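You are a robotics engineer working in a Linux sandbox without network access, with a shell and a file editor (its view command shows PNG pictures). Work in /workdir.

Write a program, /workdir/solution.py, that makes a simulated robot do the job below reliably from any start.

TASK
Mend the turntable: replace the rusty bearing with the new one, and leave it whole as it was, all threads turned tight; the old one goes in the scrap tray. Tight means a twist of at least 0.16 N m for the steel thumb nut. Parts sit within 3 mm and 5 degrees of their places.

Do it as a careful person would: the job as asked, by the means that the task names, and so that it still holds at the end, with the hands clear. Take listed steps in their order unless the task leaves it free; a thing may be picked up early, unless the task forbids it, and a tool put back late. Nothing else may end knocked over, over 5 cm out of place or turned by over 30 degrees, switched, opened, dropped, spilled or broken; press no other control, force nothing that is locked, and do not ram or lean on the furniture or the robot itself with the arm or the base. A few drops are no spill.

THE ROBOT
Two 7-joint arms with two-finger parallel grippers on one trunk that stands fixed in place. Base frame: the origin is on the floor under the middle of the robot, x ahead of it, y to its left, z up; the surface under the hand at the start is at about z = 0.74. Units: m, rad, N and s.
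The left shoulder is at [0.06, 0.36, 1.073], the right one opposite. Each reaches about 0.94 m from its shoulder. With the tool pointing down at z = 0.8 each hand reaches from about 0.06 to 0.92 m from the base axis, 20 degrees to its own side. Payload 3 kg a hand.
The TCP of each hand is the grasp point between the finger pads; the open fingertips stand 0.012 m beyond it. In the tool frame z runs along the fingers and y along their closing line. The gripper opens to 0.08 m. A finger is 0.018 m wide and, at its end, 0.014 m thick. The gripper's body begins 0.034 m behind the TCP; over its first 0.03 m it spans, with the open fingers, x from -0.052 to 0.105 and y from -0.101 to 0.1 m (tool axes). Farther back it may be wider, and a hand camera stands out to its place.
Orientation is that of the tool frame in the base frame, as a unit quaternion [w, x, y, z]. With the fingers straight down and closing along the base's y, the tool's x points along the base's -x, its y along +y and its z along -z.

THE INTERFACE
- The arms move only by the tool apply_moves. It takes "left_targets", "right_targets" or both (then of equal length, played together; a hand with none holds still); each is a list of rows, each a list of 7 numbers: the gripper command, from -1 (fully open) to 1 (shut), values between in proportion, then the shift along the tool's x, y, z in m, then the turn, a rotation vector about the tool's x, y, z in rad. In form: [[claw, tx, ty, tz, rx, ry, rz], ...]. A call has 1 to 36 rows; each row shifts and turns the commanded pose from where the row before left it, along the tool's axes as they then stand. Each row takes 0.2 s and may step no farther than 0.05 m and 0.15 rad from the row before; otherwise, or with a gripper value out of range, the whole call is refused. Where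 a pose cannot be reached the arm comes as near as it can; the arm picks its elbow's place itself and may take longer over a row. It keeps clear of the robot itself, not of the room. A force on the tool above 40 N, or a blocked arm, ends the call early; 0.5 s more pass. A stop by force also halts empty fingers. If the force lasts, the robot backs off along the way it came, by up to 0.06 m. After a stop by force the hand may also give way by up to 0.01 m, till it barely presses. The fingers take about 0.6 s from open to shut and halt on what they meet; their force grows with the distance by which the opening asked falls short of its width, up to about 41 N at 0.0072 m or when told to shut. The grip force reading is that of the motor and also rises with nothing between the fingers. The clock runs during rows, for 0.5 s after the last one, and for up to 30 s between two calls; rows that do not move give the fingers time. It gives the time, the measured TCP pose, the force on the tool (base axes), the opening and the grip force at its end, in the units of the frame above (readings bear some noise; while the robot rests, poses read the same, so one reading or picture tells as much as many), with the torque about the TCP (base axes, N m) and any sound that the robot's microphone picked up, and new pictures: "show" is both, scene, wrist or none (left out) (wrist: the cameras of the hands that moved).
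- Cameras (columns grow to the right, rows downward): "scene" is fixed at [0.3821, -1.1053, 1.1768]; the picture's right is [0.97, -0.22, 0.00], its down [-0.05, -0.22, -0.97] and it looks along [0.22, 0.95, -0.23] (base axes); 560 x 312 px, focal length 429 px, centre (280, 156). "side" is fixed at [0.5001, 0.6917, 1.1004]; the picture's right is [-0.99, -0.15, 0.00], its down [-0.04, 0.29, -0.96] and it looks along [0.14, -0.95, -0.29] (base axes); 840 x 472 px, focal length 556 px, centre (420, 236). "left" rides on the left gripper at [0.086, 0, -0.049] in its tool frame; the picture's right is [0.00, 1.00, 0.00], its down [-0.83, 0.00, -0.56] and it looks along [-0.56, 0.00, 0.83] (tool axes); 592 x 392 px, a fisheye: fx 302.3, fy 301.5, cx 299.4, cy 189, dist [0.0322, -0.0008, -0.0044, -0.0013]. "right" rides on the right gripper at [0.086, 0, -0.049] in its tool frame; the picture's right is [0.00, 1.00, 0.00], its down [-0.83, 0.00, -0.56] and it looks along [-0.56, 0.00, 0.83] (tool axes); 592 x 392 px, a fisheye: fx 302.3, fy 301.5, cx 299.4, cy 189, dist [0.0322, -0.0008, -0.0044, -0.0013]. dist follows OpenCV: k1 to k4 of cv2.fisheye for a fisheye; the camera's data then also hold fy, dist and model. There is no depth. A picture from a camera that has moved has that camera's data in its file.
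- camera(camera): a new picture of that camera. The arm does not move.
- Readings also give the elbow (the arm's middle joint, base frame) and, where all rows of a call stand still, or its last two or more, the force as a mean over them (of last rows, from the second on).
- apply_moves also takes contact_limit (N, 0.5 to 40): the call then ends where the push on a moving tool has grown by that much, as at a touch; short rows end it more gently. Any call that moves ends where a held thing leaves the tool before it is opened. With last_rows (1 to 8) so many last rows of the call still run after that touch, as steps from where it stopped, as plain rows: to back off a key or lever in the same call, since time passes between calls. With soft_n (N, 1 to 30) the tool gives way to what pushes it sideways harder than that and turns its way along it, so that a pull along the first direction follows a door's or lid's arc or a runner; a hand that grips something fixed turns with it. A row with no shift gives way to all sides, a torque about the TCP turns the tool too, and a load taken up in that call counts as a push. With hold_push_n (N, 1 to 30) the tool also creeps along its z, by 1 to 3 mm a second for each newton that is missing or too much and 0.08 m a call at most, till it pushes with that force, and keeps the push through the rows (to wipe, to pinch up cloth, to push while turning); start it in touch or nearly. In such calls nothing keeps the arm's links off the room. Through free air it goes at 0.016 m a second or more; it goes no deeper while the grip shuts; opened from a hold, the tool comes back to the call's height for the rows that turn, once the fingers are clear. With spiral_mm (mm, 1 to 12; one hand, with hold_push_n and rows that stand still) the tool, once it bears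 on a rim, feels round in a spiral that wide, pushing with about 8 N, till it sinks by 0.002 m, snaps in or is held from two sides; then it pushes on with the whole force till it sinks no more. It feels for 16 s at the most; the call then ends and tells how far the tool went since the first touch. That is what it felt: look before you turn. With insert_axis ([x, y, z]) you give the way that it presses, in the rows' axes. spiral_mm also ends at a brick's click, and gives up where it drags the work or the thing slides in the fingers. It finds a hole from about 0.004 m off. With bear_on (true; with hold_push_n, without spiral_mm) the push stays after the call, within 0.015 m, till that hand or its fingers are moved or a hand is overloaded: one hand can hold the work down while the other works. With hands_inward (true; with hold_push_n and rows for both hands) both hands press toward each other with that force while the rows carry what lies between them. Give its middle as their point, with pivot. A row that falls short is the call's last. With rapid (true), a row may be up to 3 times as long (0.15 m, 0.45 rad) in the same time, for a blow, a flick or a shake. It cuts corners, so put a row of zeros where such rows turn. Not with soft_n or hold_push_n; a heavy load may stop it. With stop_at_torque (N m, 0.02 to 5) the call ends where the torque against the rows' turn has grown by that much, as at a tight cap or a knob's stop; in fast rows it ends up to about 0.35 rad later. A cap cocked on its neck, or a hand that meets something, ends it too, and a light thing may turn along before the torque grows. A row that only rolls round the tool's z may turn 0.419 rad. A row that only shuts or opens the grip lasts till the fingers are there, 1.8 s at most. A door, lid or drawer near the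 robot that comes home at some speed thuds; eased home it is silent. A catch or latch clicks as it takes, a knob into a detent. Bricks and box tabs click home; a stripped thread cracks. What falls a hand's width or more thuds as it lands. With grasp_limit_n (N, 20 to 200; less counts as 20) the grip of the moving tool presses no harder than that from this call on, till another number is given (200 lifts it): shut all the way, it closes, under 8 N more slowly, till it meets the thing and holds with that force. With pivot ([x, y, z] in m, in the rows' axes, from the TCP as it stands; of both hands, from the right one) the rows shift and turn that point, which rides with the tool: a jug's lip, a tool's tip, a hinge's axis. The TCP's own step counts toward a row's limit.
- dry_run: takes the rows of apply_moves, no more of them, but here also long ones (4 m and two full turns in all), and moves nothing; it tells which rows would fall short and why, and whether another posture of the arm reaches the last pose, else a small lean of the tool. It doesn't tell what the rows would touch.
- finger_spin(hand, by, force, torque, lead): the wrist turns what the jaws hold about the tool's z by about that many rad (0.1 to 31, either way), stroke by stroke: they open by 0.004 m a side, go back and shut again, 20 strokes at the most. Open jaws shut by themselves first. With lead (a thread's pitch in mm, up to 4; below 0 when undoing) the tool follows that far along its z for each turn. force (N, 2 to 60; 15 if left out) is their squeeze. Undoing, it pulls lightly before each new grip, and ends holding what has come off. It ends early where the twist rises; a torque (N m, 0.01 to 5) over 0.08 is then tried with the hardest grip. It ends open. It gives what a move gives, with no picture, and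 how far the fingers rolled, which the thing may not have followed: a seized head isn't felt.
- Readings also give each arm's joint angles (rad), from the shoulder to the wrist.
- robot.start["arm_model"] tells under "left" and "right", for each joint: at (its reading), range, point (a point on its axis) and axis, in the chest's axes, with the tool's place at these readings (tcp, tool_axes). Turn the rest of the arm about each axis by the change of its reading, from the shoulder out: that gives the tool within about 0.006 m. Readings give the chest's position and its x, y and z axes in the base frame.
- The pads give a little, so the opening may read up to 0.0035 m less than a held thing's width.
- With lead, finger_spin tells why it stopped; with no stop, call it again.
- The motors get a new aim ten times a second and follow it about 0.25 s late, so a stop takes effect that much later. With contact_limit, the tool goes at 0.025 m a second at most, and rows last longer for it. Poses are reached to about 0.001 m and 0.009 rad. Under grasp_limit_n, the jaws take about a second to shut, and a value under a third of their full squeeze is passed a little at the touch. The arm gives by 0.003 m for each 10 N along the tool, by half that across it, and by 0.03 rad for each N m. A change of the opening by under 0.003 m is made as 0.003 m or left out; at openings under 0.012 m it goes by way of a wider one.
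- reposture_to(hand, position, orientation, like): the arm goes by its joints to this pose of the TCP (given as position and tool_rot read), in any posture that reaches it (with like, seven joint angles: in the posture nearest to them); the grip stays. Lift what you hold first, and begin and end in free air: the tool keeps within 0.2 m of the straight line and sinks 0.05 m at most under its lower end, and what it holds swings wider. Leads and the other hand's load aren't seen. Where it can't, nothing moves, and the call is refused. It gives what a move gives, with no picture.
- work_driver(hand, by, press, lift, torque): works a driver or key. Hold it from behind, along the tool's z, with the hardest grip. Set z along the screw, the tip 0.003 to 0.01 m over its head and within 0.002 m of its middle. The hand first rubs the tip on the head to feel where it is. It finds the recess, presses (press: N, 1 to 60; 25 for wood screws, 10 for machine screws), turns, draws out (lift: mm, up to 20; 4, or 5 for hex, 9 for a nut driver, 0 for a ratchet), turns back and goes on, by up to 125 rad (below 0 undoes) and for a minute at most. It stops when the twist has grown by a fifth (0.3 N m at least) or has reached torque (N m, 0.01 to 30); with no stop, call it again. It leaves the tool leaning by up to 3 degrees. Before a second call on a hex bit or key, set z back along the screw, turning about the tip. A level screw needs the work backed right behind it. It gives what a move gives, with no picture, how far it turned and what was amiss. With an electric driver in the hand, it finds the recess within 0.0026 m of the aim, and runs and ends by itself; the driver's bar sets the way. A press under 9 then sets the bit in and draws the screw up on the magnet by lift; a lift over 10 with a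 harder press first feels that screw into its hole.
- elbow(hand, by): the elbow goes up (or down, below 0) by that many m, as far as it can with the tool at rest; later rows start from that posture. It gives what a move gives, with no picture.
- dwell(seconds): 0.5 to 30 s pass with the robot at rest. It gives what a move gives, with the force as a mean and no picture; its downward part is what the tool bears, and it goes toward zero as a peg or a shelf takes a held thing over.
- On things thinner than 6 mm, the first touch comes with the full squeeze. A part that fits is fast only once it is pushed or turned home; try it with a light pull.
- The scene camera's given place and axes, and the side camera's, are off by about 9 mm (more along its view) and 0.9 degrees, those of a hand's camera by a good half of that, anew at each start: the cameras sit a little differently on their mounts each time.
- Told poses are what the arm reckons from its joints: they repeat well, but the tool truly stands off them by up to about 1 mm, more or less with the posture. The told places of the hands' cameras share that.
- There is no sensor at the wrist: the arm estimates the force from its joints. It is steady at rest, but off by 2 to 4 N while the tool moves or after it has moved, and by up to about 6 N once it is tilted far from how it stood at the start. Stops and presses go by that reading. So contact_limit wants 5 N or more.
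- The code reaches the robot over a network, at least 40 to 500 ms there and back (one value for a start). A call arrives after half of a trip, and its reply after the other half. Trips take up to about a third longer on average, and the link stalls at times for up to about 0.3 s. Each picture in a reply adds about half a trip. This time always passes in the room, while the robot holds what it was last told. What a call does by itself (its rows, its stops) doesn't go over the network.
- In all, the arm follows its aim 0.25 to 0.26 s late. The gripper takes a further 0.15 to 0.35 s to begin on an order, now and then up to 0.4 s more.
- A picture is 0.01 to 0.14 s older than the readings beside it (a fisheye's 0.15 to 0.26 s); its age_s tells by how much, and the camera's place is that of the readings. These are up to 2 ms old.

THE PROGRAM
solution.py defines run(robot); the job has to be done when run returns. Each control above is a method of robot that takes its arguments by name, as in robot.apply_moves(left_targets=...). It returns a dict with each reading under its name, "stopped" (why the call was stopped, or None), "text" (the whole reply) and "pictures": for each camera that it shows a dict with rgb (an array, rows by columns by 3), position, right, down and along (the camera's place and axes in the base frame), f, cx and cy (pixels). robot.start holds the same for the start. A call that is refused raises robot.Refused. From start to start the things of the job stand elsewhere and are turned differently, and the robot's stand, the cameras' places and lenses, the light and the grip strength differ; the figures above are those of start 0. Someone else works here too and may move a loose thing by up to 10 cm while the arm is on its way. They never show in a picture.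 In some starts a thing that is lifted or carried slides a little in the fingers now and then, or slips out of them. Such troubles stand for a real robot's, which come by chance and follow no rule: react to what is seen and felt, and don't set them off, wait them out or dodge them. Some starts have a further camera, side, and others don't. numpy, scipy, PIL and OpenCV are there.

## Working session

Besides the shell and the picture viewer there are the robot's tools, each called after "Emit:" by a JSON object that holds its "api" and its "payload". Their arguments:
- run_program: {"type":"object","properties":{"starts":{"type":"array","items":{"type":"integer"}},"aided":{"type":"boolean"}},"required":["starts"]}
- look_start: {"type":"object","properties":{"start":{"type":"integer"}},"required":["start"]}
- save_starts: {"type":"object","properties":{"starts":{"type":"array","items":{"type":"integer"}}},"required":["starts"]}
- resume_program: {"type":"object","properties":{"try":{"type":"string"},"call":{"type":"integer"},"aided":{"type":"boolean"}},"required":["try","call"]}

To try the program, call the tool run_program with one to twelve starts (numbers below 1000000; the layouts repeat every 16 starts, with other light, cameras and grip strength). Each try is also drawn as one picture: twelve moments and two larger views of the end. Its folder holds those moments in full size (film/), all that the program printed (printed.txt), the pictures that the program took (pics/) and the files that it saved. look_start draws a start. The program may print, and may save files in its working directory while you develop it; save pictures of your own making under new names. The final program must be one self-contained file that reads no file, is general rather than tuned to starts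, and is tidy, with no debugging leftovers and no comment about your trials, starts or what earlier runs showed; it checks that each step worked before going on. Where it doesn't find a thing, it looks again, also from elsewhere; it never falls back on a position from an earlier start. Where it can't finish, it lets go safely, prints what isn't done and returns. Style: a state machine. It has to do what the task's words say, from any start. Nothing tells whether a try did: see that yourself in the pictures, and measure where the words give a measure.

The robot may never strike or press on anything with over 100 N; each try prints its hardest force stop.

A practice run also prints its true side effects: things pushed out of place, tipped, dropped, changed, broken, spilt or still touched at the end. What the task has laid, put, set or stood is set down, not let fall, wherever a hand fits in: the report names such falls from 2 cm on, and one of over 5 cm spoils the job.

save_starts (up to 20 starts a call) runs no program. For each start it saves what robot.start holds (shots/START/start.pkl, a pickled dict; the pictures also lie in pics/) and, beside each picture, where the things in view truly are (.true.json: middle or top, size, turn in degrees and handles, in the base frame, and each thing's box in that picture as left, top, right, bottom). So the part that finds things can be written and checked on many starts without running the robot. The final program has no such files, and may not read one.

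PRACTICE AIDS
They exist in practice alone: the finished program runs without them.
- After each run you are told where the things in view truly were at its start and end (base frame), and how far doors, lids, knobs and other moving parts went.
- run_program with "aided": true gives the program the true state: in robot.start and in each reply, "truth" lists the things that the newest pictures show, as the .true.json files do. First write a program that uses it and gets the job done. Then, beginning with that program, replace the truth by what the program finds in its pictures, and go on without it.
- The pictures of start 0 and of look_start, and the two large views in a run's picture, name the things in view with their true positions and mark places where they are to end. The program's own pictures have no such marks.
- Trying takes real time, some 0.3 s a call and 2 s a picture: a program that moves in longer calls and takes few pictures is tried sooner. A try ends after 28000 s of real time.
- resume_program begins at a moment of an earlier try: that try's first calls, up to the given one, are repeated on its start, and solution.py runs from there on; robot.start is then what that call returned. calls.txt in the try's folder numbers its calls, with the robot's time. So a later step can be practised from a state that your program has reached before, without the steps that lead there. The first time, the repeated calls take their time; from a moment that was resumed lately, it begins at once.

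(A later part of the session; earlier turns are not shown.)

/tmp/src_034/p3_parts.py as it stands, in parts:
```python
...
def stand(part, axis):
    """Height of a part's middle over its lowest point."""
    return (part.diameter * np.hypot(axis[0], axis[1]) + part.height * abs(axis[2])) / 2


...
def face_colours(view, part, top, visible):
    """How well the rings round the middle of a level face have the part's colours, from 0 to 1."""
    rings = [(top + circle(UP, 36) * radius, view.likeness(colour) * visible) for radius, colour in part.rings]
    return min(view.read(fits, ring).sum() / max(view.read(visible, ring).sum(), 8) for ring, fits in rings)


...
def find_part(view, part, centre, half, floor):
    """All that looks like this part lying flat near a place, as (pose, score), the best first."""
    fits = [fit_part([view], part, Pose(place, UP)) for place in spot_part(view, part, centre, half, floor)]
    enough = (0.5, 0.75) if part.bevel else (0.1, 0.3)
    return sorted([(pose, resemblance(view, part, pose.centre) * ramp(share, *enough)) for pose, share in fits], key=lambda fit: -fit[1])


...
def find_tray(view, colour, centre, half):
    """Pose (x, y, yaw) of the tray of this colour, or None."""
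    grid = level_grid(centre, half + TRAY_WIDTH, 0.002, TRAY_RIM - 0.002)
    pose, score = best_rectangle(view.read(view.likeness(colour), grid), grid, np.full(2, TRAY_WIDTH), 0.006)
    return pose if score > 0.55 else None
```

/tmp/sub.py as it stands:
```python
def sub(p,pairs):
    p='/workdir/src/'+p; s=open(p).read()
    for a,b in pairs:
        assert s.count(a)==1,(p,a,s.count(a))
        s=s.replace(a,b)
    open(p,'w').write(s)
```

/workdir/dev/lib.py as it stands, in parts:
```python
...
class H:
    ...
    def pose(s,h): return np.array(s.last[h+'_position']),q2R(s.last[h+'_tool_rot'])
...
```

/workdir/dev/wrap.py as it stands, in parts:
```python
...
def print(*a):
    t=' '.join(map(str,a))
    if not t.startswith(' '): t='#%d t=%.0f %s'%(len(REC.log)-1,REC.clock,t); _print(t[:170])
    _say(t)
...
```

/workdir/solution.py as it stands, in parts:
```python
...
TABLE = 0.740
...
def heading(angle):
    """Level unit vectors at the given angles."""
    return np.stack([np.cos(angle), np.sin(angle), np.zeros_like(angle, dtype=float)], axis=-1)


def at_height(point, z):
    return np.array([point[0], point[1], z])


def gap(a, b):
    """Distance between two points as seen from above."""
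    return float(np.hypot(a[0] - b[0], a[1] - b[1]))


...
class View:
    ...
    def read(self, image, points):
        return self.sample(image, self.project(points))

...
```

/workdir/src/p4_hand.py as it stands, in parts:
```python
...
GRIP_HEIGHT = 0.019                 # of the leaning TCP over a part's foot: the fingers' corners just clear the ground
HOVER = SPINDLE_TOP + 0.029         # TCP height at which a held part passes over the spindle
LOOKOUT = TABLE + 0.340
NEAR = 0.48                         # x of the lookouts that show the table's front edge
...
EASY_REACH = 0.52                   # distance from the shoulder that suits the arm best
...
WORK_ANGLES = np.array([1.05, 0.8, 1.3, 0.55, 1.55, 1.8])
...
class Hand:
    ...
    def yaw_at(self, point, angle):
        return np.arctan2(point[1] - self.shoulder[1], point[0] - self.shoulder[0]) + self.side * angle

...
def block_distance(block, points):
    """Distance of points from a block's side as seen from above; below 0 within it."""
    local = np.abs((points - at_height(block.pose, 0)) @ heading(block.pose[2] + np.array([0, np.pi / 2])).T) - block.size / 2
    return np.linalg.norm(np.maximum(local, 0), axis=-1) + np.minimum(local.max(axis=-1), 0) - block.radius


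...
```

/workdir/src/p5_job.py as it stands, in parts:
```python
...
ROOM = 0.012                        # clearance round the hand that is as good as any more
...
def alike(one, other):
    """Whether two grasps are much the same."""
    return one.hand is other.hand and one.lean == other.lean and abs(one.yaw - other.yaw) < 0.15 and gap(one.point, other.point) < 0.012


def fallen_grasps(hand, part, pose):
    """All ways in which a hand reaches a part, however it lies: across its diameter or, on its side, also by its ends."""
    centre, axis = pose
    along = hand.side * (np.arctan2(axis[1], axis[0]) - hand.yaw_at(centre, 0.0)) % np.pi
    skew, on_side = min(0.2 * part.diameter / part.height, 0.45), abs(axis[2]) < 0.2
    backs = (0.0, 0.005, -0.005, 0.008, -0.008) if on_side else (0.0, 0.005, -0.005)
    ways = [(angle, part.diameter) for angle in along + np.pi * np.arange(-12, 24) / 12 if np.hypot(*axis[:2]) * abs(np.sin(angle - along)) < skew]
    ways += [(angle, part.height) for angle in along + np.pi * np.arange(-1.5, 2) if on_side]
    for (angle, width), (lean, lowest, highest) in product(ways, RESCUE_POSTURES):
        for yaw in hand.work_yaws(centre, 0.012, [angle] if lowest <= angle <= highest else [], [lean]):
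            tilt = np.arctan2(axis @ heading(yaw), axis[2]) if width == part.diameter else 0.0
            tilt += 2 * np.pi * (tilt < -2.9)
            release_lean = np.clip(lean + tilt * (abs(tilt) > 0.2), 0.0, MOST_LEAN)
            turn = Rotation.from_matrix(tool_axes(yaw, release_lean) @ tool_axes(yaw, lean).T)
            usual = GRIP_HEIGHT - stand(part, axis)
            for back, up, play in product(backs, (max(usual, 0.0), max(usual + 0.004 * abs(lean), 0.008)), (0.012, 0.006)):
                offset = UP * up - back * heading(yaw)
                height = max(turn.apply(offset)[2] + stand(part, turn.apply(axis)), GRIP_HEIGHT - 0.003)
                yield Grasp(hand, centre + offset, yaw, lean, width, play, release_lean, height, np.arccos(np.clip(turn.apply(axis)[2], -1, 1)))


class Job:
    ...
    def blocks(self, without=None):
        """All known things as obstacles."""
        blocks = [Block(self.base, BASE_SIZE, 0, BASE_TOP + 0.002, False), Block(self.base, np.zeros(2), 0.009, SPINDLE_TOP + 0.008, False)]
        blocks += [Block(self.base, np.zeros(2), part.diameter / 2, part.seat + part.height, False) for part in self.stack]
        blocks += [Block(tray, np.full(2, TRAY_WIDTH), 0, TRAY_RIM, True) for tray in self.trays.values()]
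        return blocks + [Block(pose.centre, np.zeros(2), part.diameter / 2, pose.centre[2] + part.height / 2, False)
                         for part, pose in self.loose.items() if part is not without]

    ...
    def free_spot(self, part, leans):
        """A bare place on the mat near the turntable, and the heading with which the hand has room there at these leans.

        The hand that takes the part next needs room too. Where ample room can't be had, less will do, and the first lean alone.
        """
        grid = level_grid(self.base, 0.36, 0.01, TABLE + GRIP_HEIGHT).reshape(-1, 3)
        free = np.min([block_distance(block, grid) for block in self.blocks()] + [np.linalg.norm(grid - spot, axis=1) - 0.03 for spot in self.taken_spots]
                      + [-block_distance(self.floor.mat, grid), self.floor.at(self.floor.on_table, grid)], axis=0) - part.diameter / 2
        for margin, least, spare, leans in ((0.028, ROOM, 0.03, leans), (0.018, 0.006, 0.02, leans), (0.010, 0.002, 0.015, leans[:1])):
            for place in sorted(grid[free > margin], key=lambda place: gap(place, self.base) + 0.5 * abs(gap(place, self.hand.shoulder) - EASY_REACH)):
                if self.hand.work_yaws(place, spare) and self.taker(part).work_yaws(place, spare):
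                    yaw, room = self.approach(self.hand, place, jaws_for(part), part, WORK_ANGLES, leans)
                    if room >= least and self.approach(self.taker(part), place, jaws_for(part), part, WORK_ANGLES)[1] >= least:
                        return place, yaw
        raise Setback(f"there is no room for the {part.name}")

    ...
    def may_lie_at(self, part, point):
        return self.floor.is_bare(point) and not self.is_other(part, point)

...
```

```bash
cd /workdir && cat build.sh && grep -n -B2 -A2 'print("     \|print('"'"'     ' src/p5_job.py | head -150; awk 'length>140 {print FILENAME": "FNR": "length": "$0}' src/p*.py
```

```text
#!/bin/bash
cd /workdir
if [ "$1" = final ]; then cat src/p*.py | grep -v -E "^ *print\(['\"]     " > solution.py
else cat src/p*.py dev/wrap.py "$@" > solution.py; fi
python3 -c "import ast;ast.parse(open('/workdir/solution.py').read())"
156-            raise Setback(f"no hand can get at the {part.name}")
157-        grasp = max(rated, key=lambda pair: pair[0])[1]
158:        print("     grasp", grasp.hand.name, ((grasp.point - pose.centre) * 1e3).round(), np.round([grasp.hand.side * (grasp.yaw - grasp.hand.yaw_at(grasp.point, 0)), *grasp[3:]], 3), round(1e3 * self.room_at(grasp.hand, grasp.point, grasp.yaw, grasp.lean, grasp.width + grasp.play, part), 1))
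159-        return grasp
160-
--
266-            view.cover(visible, cylinder(at_height(self.base, (top + SPINDLE_TOP) / 2), 0.008, SPINDLE_TOP - top))
267-        share = face_colours(view, part, at_height(self.base, top), visible)
268:        print("     sits", part.name, round(share, 2)) if share < 0.95 else 0
269-        return share > 0.6
270-
--
279-        """Note where a part lies flat in a view; returns whether it is there."""
280-        for pose, score in find_part(view, part, near, half, self.ground_at(near)):
281:            print('     seen', part.name, round(score, 2)) if score < 0.7 and half < 0.02 else 0
282-            if score > 0.5 and not self.is_other(part, pose.centre):
283-                self.loose[part] = Pose(at_height(pose.centre, self.ground_at(pose.centre) + part.height / 2), UP)
--
299-        pose, score = max(fits, key=lambda fit: fit[1])
300-        room = self.room_round(part, pose.centre)
301:        print("     fallen", part.name, pose.centre.round(3), round(np.degrees(np.arccos(pose.axis[2]))), round(score, 2))
302-        if score < (0.36 if room > 0.03 else 0.43) or room < 0.001 or not self.floor.is_bare(pose.centre):
303-            return False
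--
322-        fits = [fit_part([view], part, Pose(place, UP), 0.001) for place in places]
323-        pose, share = max(fits, key=lambda fit: fit[1] - 30 * abs(fit[0].centre[2] - expected[2]))
324:        print("     held", part.name, ((pose.centre - expected) @ tool_axes(self.hand.yaw, 0) * 1e3).round(1), round(share, 2))
325-        if share < 0.3:
326-            raise Setback(f"the {part.name} is not clear in the fingers")
--
341-                self.loose.pop(part, None)
342-                return
343:            print("     missed", part.name, hand.reading("opening"))
344-            hand.grip(hand.open_width)
345-            hand.lift_to(hand.point[2] + 0.0015)
--
365-            if hand.point[2] > z + 0.002:
366-                hand.lift_to(z - 0.004, step=0.003, contact_limit=6)
367:        print("     down", part.name, round((hand.point[2] - z) * 1e3, 1)) if abs(hand.point[2] - z) > 0.002 else 0
368-        if hand.point[2] > z + 0.015:
369-            self.taken_spots.append(at_height(spot, TABLE + GRIP_HEIGHT))
--
441-                twists.append(hand.twist())
442-        hand.grip(NUT_JAWS)
443:        print("     twist", np.round(twists[1:], 2), hand.twist())
444-        return sorted(twists)[-2] - max(twists[0], hand.twist())
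445-
--
466-            before = hand.reading("position")[2]
467-            hand.feel_to(home - 0.004, 7)
468:            print("     on", round((hand.reading("position")[2] - home) * 1e3, 1)) if hand.reading("position")[2] > home + 0.002 else 0
469-            if hand.reading("position")[2] > home + 0.002 and (part is CAP or hand.reading("position")[2] > before - 0.001):
470-                hand.push_down(15 if part is CAP else 8, spiral_mm=4)
471-                wiggles += 1
472:                print("     wiggled", round((hand.point[2] - home) * 1e3, 1))
473-            if part is NUT and hand.reading("position")[2] < home - 0.0025:
474-                raise Setback("the nut does not come to rest on its thread")
--
549-        ways = [(hand, *self.approach(hand, point, opening, part)) for hand in [self.taker(part)] + self.hands]
550-        hand, yaw, room = max(ways, key=lambda way: min(way[2], 0.002))
551:        print("     room", part.name, hand.name, round(room * 1e3, 1)) if room < ROOM or hand is not self.taker(part) else 0
552-        if yaw is None:
553-            self.awkward = part
--
584-            if part is CAP and "snap" not in hand.heard:
585-                hand.push_down(force)
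586:        print("     cap", hand.heard) if part is CAP else 0
587-        self.cap_home = part is CAP
588-        self.let_go(jaws_for(part))
src/p3_parts.py: 166: 155:     return np.vstack([points, pose.centre + out * part.diameter / 2 + pose.axis * part.boss[1] / 2]), np.vstack([along, np.tile(pose.axis, (len(out), 1))])
src/p4_hand.py: 209: 144:         poses = [(at_height(point, z) - back * heading(yaw) + aside * heading(yaw + np.pi / 2), yaw) for yaw in self.yaw_at(point, WORK_ANGLES)]
src/p5_job.py: 42: 147:     ways = [(angle, part.diameter) for angle in along + np.pi * np.arange(-12, 24) / 12 if np.hypot(*axis[:2]) * abs(np.sin(angle - along)) < skew]
src/p5_job.py: 54: 144:                 yield Grasp(hand, centre + offset, yaw, lean, width, play, release_lean, height, np.arccos(np.clip(turn.apply(axis)[2], -1, 1)))
src/p5_job.py: 152: 141:             cost += 0.0005 * (grasp.hand is not self.hand) - 0.2 * grasp.play + 0.0015 * sum(alike(grasp, old) for old in self.failed_grasps)
src/p5_job.py: 158: 293:         print("     grasp", grasp.hand.name, ((grasp.point - pose.centre) * 1e3).round(), np.round([grasp.hand.side * (grasp.yaw - grasp.hand.yaw_at(grasp.point, 0)), *grasp[3:]], 3), round(1e3 * self.room_at(grasp.hand, grasp.point, grasp.yaw, grasp.lean, grasp.width + grasp.play, part), 1))
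src/p5_job.py: 167: 154:         free = np.min([block_distance(block, grid) for block in self.blocks()] + [np.linalg.norm(grid - spot, axis=1) - 0.03 for spot in self.taken_spots]
src/p5_job.py: 170: 151:             for place in sorted(grid[free > margin], key=lambda place: gap(place, self.base) + 0.5 * abs(gap(place, self.hand.shoulder) - EASY_REACH)):
src/p5_job.py: 273: 145:         return any(gap(point, place) < 0.012 for place in [self.base] + [pose.centre for other, pose in self.loose.items() if other is not part])
src/p5_job.py: 313: 154:         seen = {colour: find_tray(view, colour, self.trays.get(colour, self.base), 0.12 if colour in self.trays else 0.34) for colour in ("red", "green")}
src/p5_job.py: 434: 143:         """One slow clockwise stroke with the hardest grip; returns by how much two readings at least exceed the idle ones before and after."""
src/p5_job.py: 489: 147:         for looked, place in enumerate(((x, y + 0.13), (NEAR, y + 0.13), (NEAR, y - 0.13), (x, y - 0.13), (x + 0.1, y - 0.2), (x + 0.1, y + 0.2))):
src/p5_job.py: 623: 143:         lookouts = [(near, HOVER + 0.08, 0.2)] + [(self.base[:2] + 0.15 * heading(angle)[:2], LOOKOUT, 0.25) for angle in (2.4, 3.9, 5.5, 0.8)]
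src/p5_job.py: 626: 148:             flat = [pose.centre for pose, score in find_part(view, part, centre, half, TABLE) if score > 0.4 and self.may_lie_at(part, pose.centre)]
```

```bash
cd /workdir && cp -r src /tmp/src_before_tidy && cat /tmp/sub.py && python3 - <<'EOF'
import re
exec(open('/tmp/sub.py').read())
s=open('src/p5_job.py').read()
lines=s.split('\n')
lines=[l for l in lines if not (l.strip().startswith('print("     grasp"') or l.strip().startswith('print("     sits"'))]
open('src/p5_job.py','w').write('\n'.join(lines))
sub('p5_job.py',[
("""        grasp = max(rated, key=lambda pair: pair[0])[1]
        return grasp
""","""        return max(rated, key=lambda pair: pair[0])[1]
"""),
("""        share = face_colours(view, part, at_height(self.base, top), visible)
        return share > 0.6
""","""        return face_colours(view, part, at_height(self.base, top), visible) > 0.6
"""),
("""    ways = [(angle, part.diameter) for angle in along + np.pi * np.arange(-12, 24) / 12 if np.hypot(*axis[:2]) * abs(np.sin(angle - along)) < skew]
""","""    ways = [(angle, part.diameter) for angle in along + np.pi * np.arange(-12, 24) / 12
            if np.hypot(*axis[:2]) * abs(np.sin(angle - along)) < skew]
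"""),
("""            usual = GRIP_HEIGHT - stand(part, axis)
""","""            usual, residue = GRIP_HEIGHT - stand(part, axis), np.arccos(np.clip(turn.apply(axis)[2], -1, 1))
"""),
("""release_lean, height, np.arccos(np.clip(turn.apply(axis)[2], -1, 1)))""","""release_lean, height, residue)"""),
("""            cost += 0.0005 * (grasp.hand is not self.hand) - 0.2 * grasp.play + 0.0015 * sum(alike(grasp, old) for old in self.failed_grasps)
""","""            cost += 0.0005 * (grasp.hand is not self.hand) - 0.2 * grasp.play
            cost += 0.0015 * sum(alike(grasp, old) for old in self.failed_grasps)
"""),
("""        free = np.min([block_distance(block, grid) for block in self.blocks()] + [np.linalg.norm(grid - spot, axis=1) - 0.03 for spot in self.taken_spots]
""","""        free = np.min([block_distance(block, grid) for block in self.blocks()]
                      + [np.linalg.norm(grid - spot, axis=1) - 0.03 for spot in self.taken_spots]
"""),
("""        for margin, least, spare, leans in ((0.028, ROOM, 0.03, leans), (0.018, 0.006, 0.02, leans), (0.010, 0.002, 0.015, leans[:1])):
            for place in sorted(grid[free > margin], key=lambda place: gap(place, self.base) + 0.5 * abs(gap(place, self.hand.shoulder) - EASY_REACH)):
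""","""        order = np.argsort([gap(place, self.base) + 0.5 * abs(gap(place, self.hand.shoulder) - EASY_REACH) for place in grid], kind="stable")
        for margin, least, spare, leans in ((0.028, ROOM, 0.03, leans), (0.018, 0.006, 0.02, leans), (0.010, 0.002, 0.015, leans[:1])):
            for place in grid[order][free[order] > margin]:
"""),
("""        return any(gap(point, place) < 0.012 for place in [self.base] + [pose.centre for other, pose in self.loose.items() if other is not part])
""","""        places = [self.base] + [pose.centre for other, pose in self.loose.items() if other is not part]
        return any(gap(point, place) < 0.012 for place in places)
"""),
("""        seen = {colour: find_tray(view, colour, self.trays.get(colour, self.base), 0.12 if colour in self.trays else 0.34) for colour in ("red", "green")}
""","""        seen = {colour: find_tray(view, colour, self.trays.get(colour, self.base), 0.12 if colour in self.trays else 0.34)
                for colour in ("red", "green")}
"""),
('''"""One slow clockwise stroke with the hardest grip; returns by how much two readings at least exceed the idle ones before and after."""''',
 '''"""One slow clockwise stroke with the hardest grip; returns the twist that at least two readings show over the idle ones."""'''),
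("""        for looked, place in enumerate(((x, y + 0.13), (NEAR, y + 0.13), (NEAR, y - 0.13), (x, y - 0.13), (x + 0.1, y - 0.2), (x + 0.1, y + 0.2))):
""","""        places = (x, y + 0.13), (NEAR, y + 0.13), (NEAR, y - 0.13), (x, y - 0.13), (x + 0.1, y - 0.2), (x + 0.1, y + 0.2)
        for looked, place in enumerate(places):
"""),
("""        lookouts = [(near, HOVER + 0.08, 0.2)] + [(self.base[:2] + 0.15 * heading(angle)[:2], LOOKOUT, 0.25) for angle in (2.4, 3.9, 5.5, 0.8)]
        for centre, z, half in lookouts + [(near, LOOKOUT, 0.3)]:
""","""        all_round = [(self.base[:2] + 0.15 * heading(angle)[:2], LOOKOUT, 0.25) for angle in (2.4, 3.9, 5.5, 0.8)]
        for centre, z, half in [(near, HOVER + 0.08, 0.2), *all_round, (near, LOOKOUT, 0.3)]:
"""),
("""            flat = [pose.centre for pose, score in find_part(view, part, centre, half, TABLE) if score > 0.4 and self.may_lie_at(part, pose.centre)]
""","""            flat = [pose.centre for pose, score in find_part(view, part, centre, half, TABLE)
                    if score > 0.4 and self.may_lie_at(part, pose.centre)]
"""),
])
sub('p4_hand.py',[("""        poses = [(at_height(point, z) - back * heading(yaw) + aside * heading(yaw + np.pi / 2), yaw) for yaw in self.yaw_at(point, WORK_ANGLES)]
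""","""        poses = [(at_height(point, z) - back * heading(yaw) + aside * heading(yaw + np.pi / 2), yaw)
                 for yaw in self.yaw_at(point, WORK_ANGLES)]
""")])
sub('p3_parts.py',[("""    return np.vstack([points, pose.centre + out * part.diameter / 2 + pose.axis * part.boss[1] / 2]), np.vstack([along, np.tile(pose.axis, (len(out), 1))])
""","""    streaks = pose.centre + out * part.diameter / 2 + pose.axis * part.boss[1] / 2
    return np.vstack([points, streaks]), np.vstack([along, np.tile(pose.axis, (len(out), 1))])
""")])
EOF
./build.sh final; diff -r /tmp/src_before_tidy src; awk 'length>140 {print FNR": "length}' solution.py; python3 -m pyflakes solution.py 2>&1 | head; grep -n "print(" solution.py
```

```text
def sub(p,pairs):
    p='/workdir/src/'+p; s=open(p).read()
    for a,b in pairs:
        assert s.count(a)==1,(p,a,s.count(a))
        s=s.replace(a,b)
    open(p,'w').write(s)
diff -r /tmp/src_before_tidy/p3_parts.py src/p3_parts.py
166c166,167
<     return np.vstack([points, pose.centre + out * part.diameter / 2 + pose.axis * part.boss[1] / 2]), np.vstack([along, np.tile(pose.axis, (len(out), 1))])
---
>     streaks = pose.centre + out * part.diameter / 2 + pose.axis * part.boss[1] / 2
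>     return np.vstack([points, streaks]), np.vstack([along, np.tile(pose.axis, (len(out), 1))])
diff -r /tmp/src_before_tidy/p4_hand.py src/p4_hand.py
209c209,210
<         poses = [(at_height(point, z) - back * heading(yaw) + aside * heading(yaw + np.pi / 2), yaw) for yaw in self.yaw_at(point, WORK_ANGLES)]
---
>         poses = [(at_height(point, z) - back * heading(yaw) + aside * heading(yaw + np.pi / 2), yaw)
>                  for yaw in self.yaw_at(point, WORK_ANGLES)]
diff -r /tmp/src_before_tidy/p5_job.py src/p5_job.py
42c42,43
<     ways = [(angle, part.diameter) for angle in along + np.pi * np.arange(-12, 24) / 12 if np.hypot(*axis[:2]) * abs(np.sin(angle - along)) < skew]
---
>     ways = [(angle, part.diameter) for angle in along + np.pi * np.arange(-12, 24) / 12
>             if np.hypot(*axis[:2]) * abs(np.sin(angle - along)) < skew]
50c51
<             usual = GRIP_HEIGHT - stand(part, axis)
---
>             usual, residue = GRIP_HEIGHT - stand(part, axis), np.arccos(np.clip(turn.apply(axis)[2], -1, 1))
54c55
<                 yield Grasp(hand, centre + offset, yaw, lean, width, play, release_lean, height, np.arccos(np.clip(turn.apply(axis)[2], -1, 1)))
---
>                 yield Grasp(hand, centre + offset, yaw, lean, width, play, release_lean, height, residue)
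152c153,154
<             cost += 0.0005 * (grasp.hand is not self.hand) - 0.2 * grasp.play + 0.0015 * sum(alike(grasp, old) for old in self.failed_grasps)
---
>             cost += 0.0005 * (grasp.hand is not self.hand) - 0.2 * grasp.play
>             cost += 0.0015 * sum(alike(grasp, old) for old in self.failed_grasps)
157,159c159
<         grasp = max(rated, key=lambda pair: pair[0])[1]
<         print("     grasp", grasp.hand.name, ((grasp.point - pose.centre) * 1e3).round(), np.round([grasp.hand.side * (grasp.yaw - grasp.hand.yaw_at(grasp.point, 0)), *grasp[3:]], 3), round(1e3 * self.room_at(grasp.hand, grasp.point, grasp.yaw, grasp.lean, grasp.width + grasp.play, part), 1))
<         return grasp
---
>         return max(rated, key=lambda pair: pair[0])[1]
167c167,168
<         free = np.min([block_distance(block, grid) for block in self.blocks()] + [np.linalg.norm(grid - spot, axis=1) - 0.03 for spot in self.taken_spots]
---
>         free = np.min([block_distance(block, grid) for block in self.blocks()]
>                       + [np.linalg.norm(grid - spot, axis=1) - 0.03 for spot in self.taken_spots]
168a170
>         order = np.argsort([gap(place, self.base) + 0.5 * abs(gap(place, self.hand.shoulder) - EASY_REACH) for place in grid], kind="stable")
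170c172
<             for place in sorted(grid[free > margin], key=lambda place: gap(place, self.base) + 0.5 * abs(gap(place, self.hand.shoulder) - EASY_REACH)):
---
>             for place in grid[order][free[order] > margin]:
267,269c269
<         share = face_colours(view, part, at_height(self.base, top), visible)
<         print("     sits", part.name, round(share, 2)) if share < 0.95 else 0
<         return share > 0.6
---
>         return face_colours(view, part, at_height(self.base, top), visible) > 0.6
273c273,274
<         return any(gap(point, place) < 0.012 for place in [self.base] + [pose.centre for other, pose in self.loose.items() if other is not part])
---
>         places = [self.base] + [pose.centre for other, pose in self.loose.items() if other is not part]
>         return any(gap(point, place) < 0.012 for place in places)
313c314,315
<         seen = {colour: find_tray(view, colour, self.trays.get(colour, self.base), 0.12 if colour in self.trays else 0.34) for colour in ("red", "green")}
---
>         seen = {colour: find_tray(view, colour, self.trays.get(colour, self.base), 0.12 if colour in self.trays else 0.34)
>                 for colour in ("red", "green")}
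434c436
<         """One slow clockwise stroke with the hardest grip; returns by how much two readings at least exceed the idle ones before and after."""
---
>         """One slow clockwise stroke with the hardest grip; returns the twist that at least two readings show over the idle ones."""
489c491,492
<         for looked, place in enumerate(((x, y + 0.13), (NEAR, y + 0.13), (NEAR, y - 0.13), (x, y - 0.13), (x + 0.1, y - 0.2), (x + 0.1, y + 0.2))):
---
>         places = (x, y + 0.13), (NEAR, y + 0.13), (NEAR, y - 0.13), (x, y - 0.13), (x + 0.1, y - 0.2), (x + 0.1, y + 0.2)
>         for looked, place in enumerate(places):
623,624c626,627
<         lookouts = [(near, HOVER + 0.08, 0.2)] + [(self.base[:2] + 0.15 * heading(angle)[:2], LOOKOUT, 0.25) for angle in (2.4, 3.9, 5.5, 0.8)]
<         for centre, z, half in lookouts + [(near, LOOKOUT, 0.3)]:
---
>         all_round = [(self.base[:2] + 0.15 * heading(angle)[:2], LOOKOUT, 0.25) for angle in (2.4, 3.9, 5.5, 0.8)]
>         for centre, z, half in [(near, HOVER + 0.08, 0.2), *all_round, (near, LOOKOUT, 0.3)]:
626c629,630
<             flat = [pose.centre for pose, score in find_part(view, part, centre, half, TABLE) if score > 0.4 and self.may_lie_at(part, pose.centre)]
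---
>             flat = [pose.centre for pose, score in find_part(view, part, centre, half, TABLE)
>                     if score > 0.4 and self.may_lie_at(part, pose.centre)]
973: 141
python3.13: No module named pyflakes
888:                print(f"Setback in '{state.__name__}': {trouble}")
1399:        print(f"The nut has taken {twist:.2f} N m and is {'' if self.nut_tight else 'not '}down tight.")
1416:        print(f"Looking for the {part.name}.")
1435:        print(f"The {part.name} is nowhere to be seen.")
1464:        print("The turntable is mended.")
1493:        print("Not done: " + (", ".join(left) or "the last check") + ".")
```

```bash
cd /workdir && python3 - <<'EOF'
exec(open('/tmp/sub.py').read())
sub('p5_job.py',[("""        order = np.argsort([gap(place, self.base) + 0.5 * abs(gap(place, self.hand.shoulder) - EASY_REACH) for place in grid], kind="stable")
""","""        order = np.argsort([gap(place, self.base) + 0.5 * abs(gap(place, self.hand.shoulder) - EASY_REACH) for place in grid])
""")])
EOF
./build.sh final && python3 - <<'EOF'
import ast,re,collections
src=open('/workdir/solution.py').read(); t=ast.parse(src)
words=collections.Counter(re.findall(r'[A-Za-z_]\w*',src))
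for n in ast.walk(t):
    if isinstance(n,(ast.FunctionDef,ast.ClassDef)) and words[n.name]<2: print('unused def',n.name)
    if isinstance(n,ast.FunctionDef):
        st={x.id for x in ast.walk(n) if isinstance(x,ast.Name) and isinstance(x.ctx,ast.Store)}
        ld={x.id for x in ast.walk(n) if isinstance(x,ast.Name) and isinstance(x.ctx,ast.Load)}
        args={a.arg for a in n.args.args}-{'self'}
        u=(st|args)-ld-{'_'}
        if u: print('unused local',n.name,u)
for n in t.body:
    if isinstance(n,ast.Assign):
        for x in n.targets:
            if isinstance(x,ast.Name) and words[x.id]<2: print('unused const',x.id)
attrs=collections.Counter(x.attr for x in ast.walk(t) if isinstance(x,ast.Attribute) and isinstance(x.ctx,ast.Load))
for x in ast.walk(t):
    if isinstance(x,ast.Attribute) and isinstance(x.ctx,ast.Store) and not attrs[x.attr]: print('attr never read',x.attr)
print(re.findall(r'open\(|truth|pickle|sleep|import os',src))
import importlib.util
sp=importlib.util.spec_from_file_location('s','/workdir/solution.py'); m=importlib.util.module_from_spec(sp); sp.loader.exec_module(m); print('imports ok')
EOF
cp solution.py /workdir/dev/final_candidate_037.py
```

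```text
[]
imports ok
```

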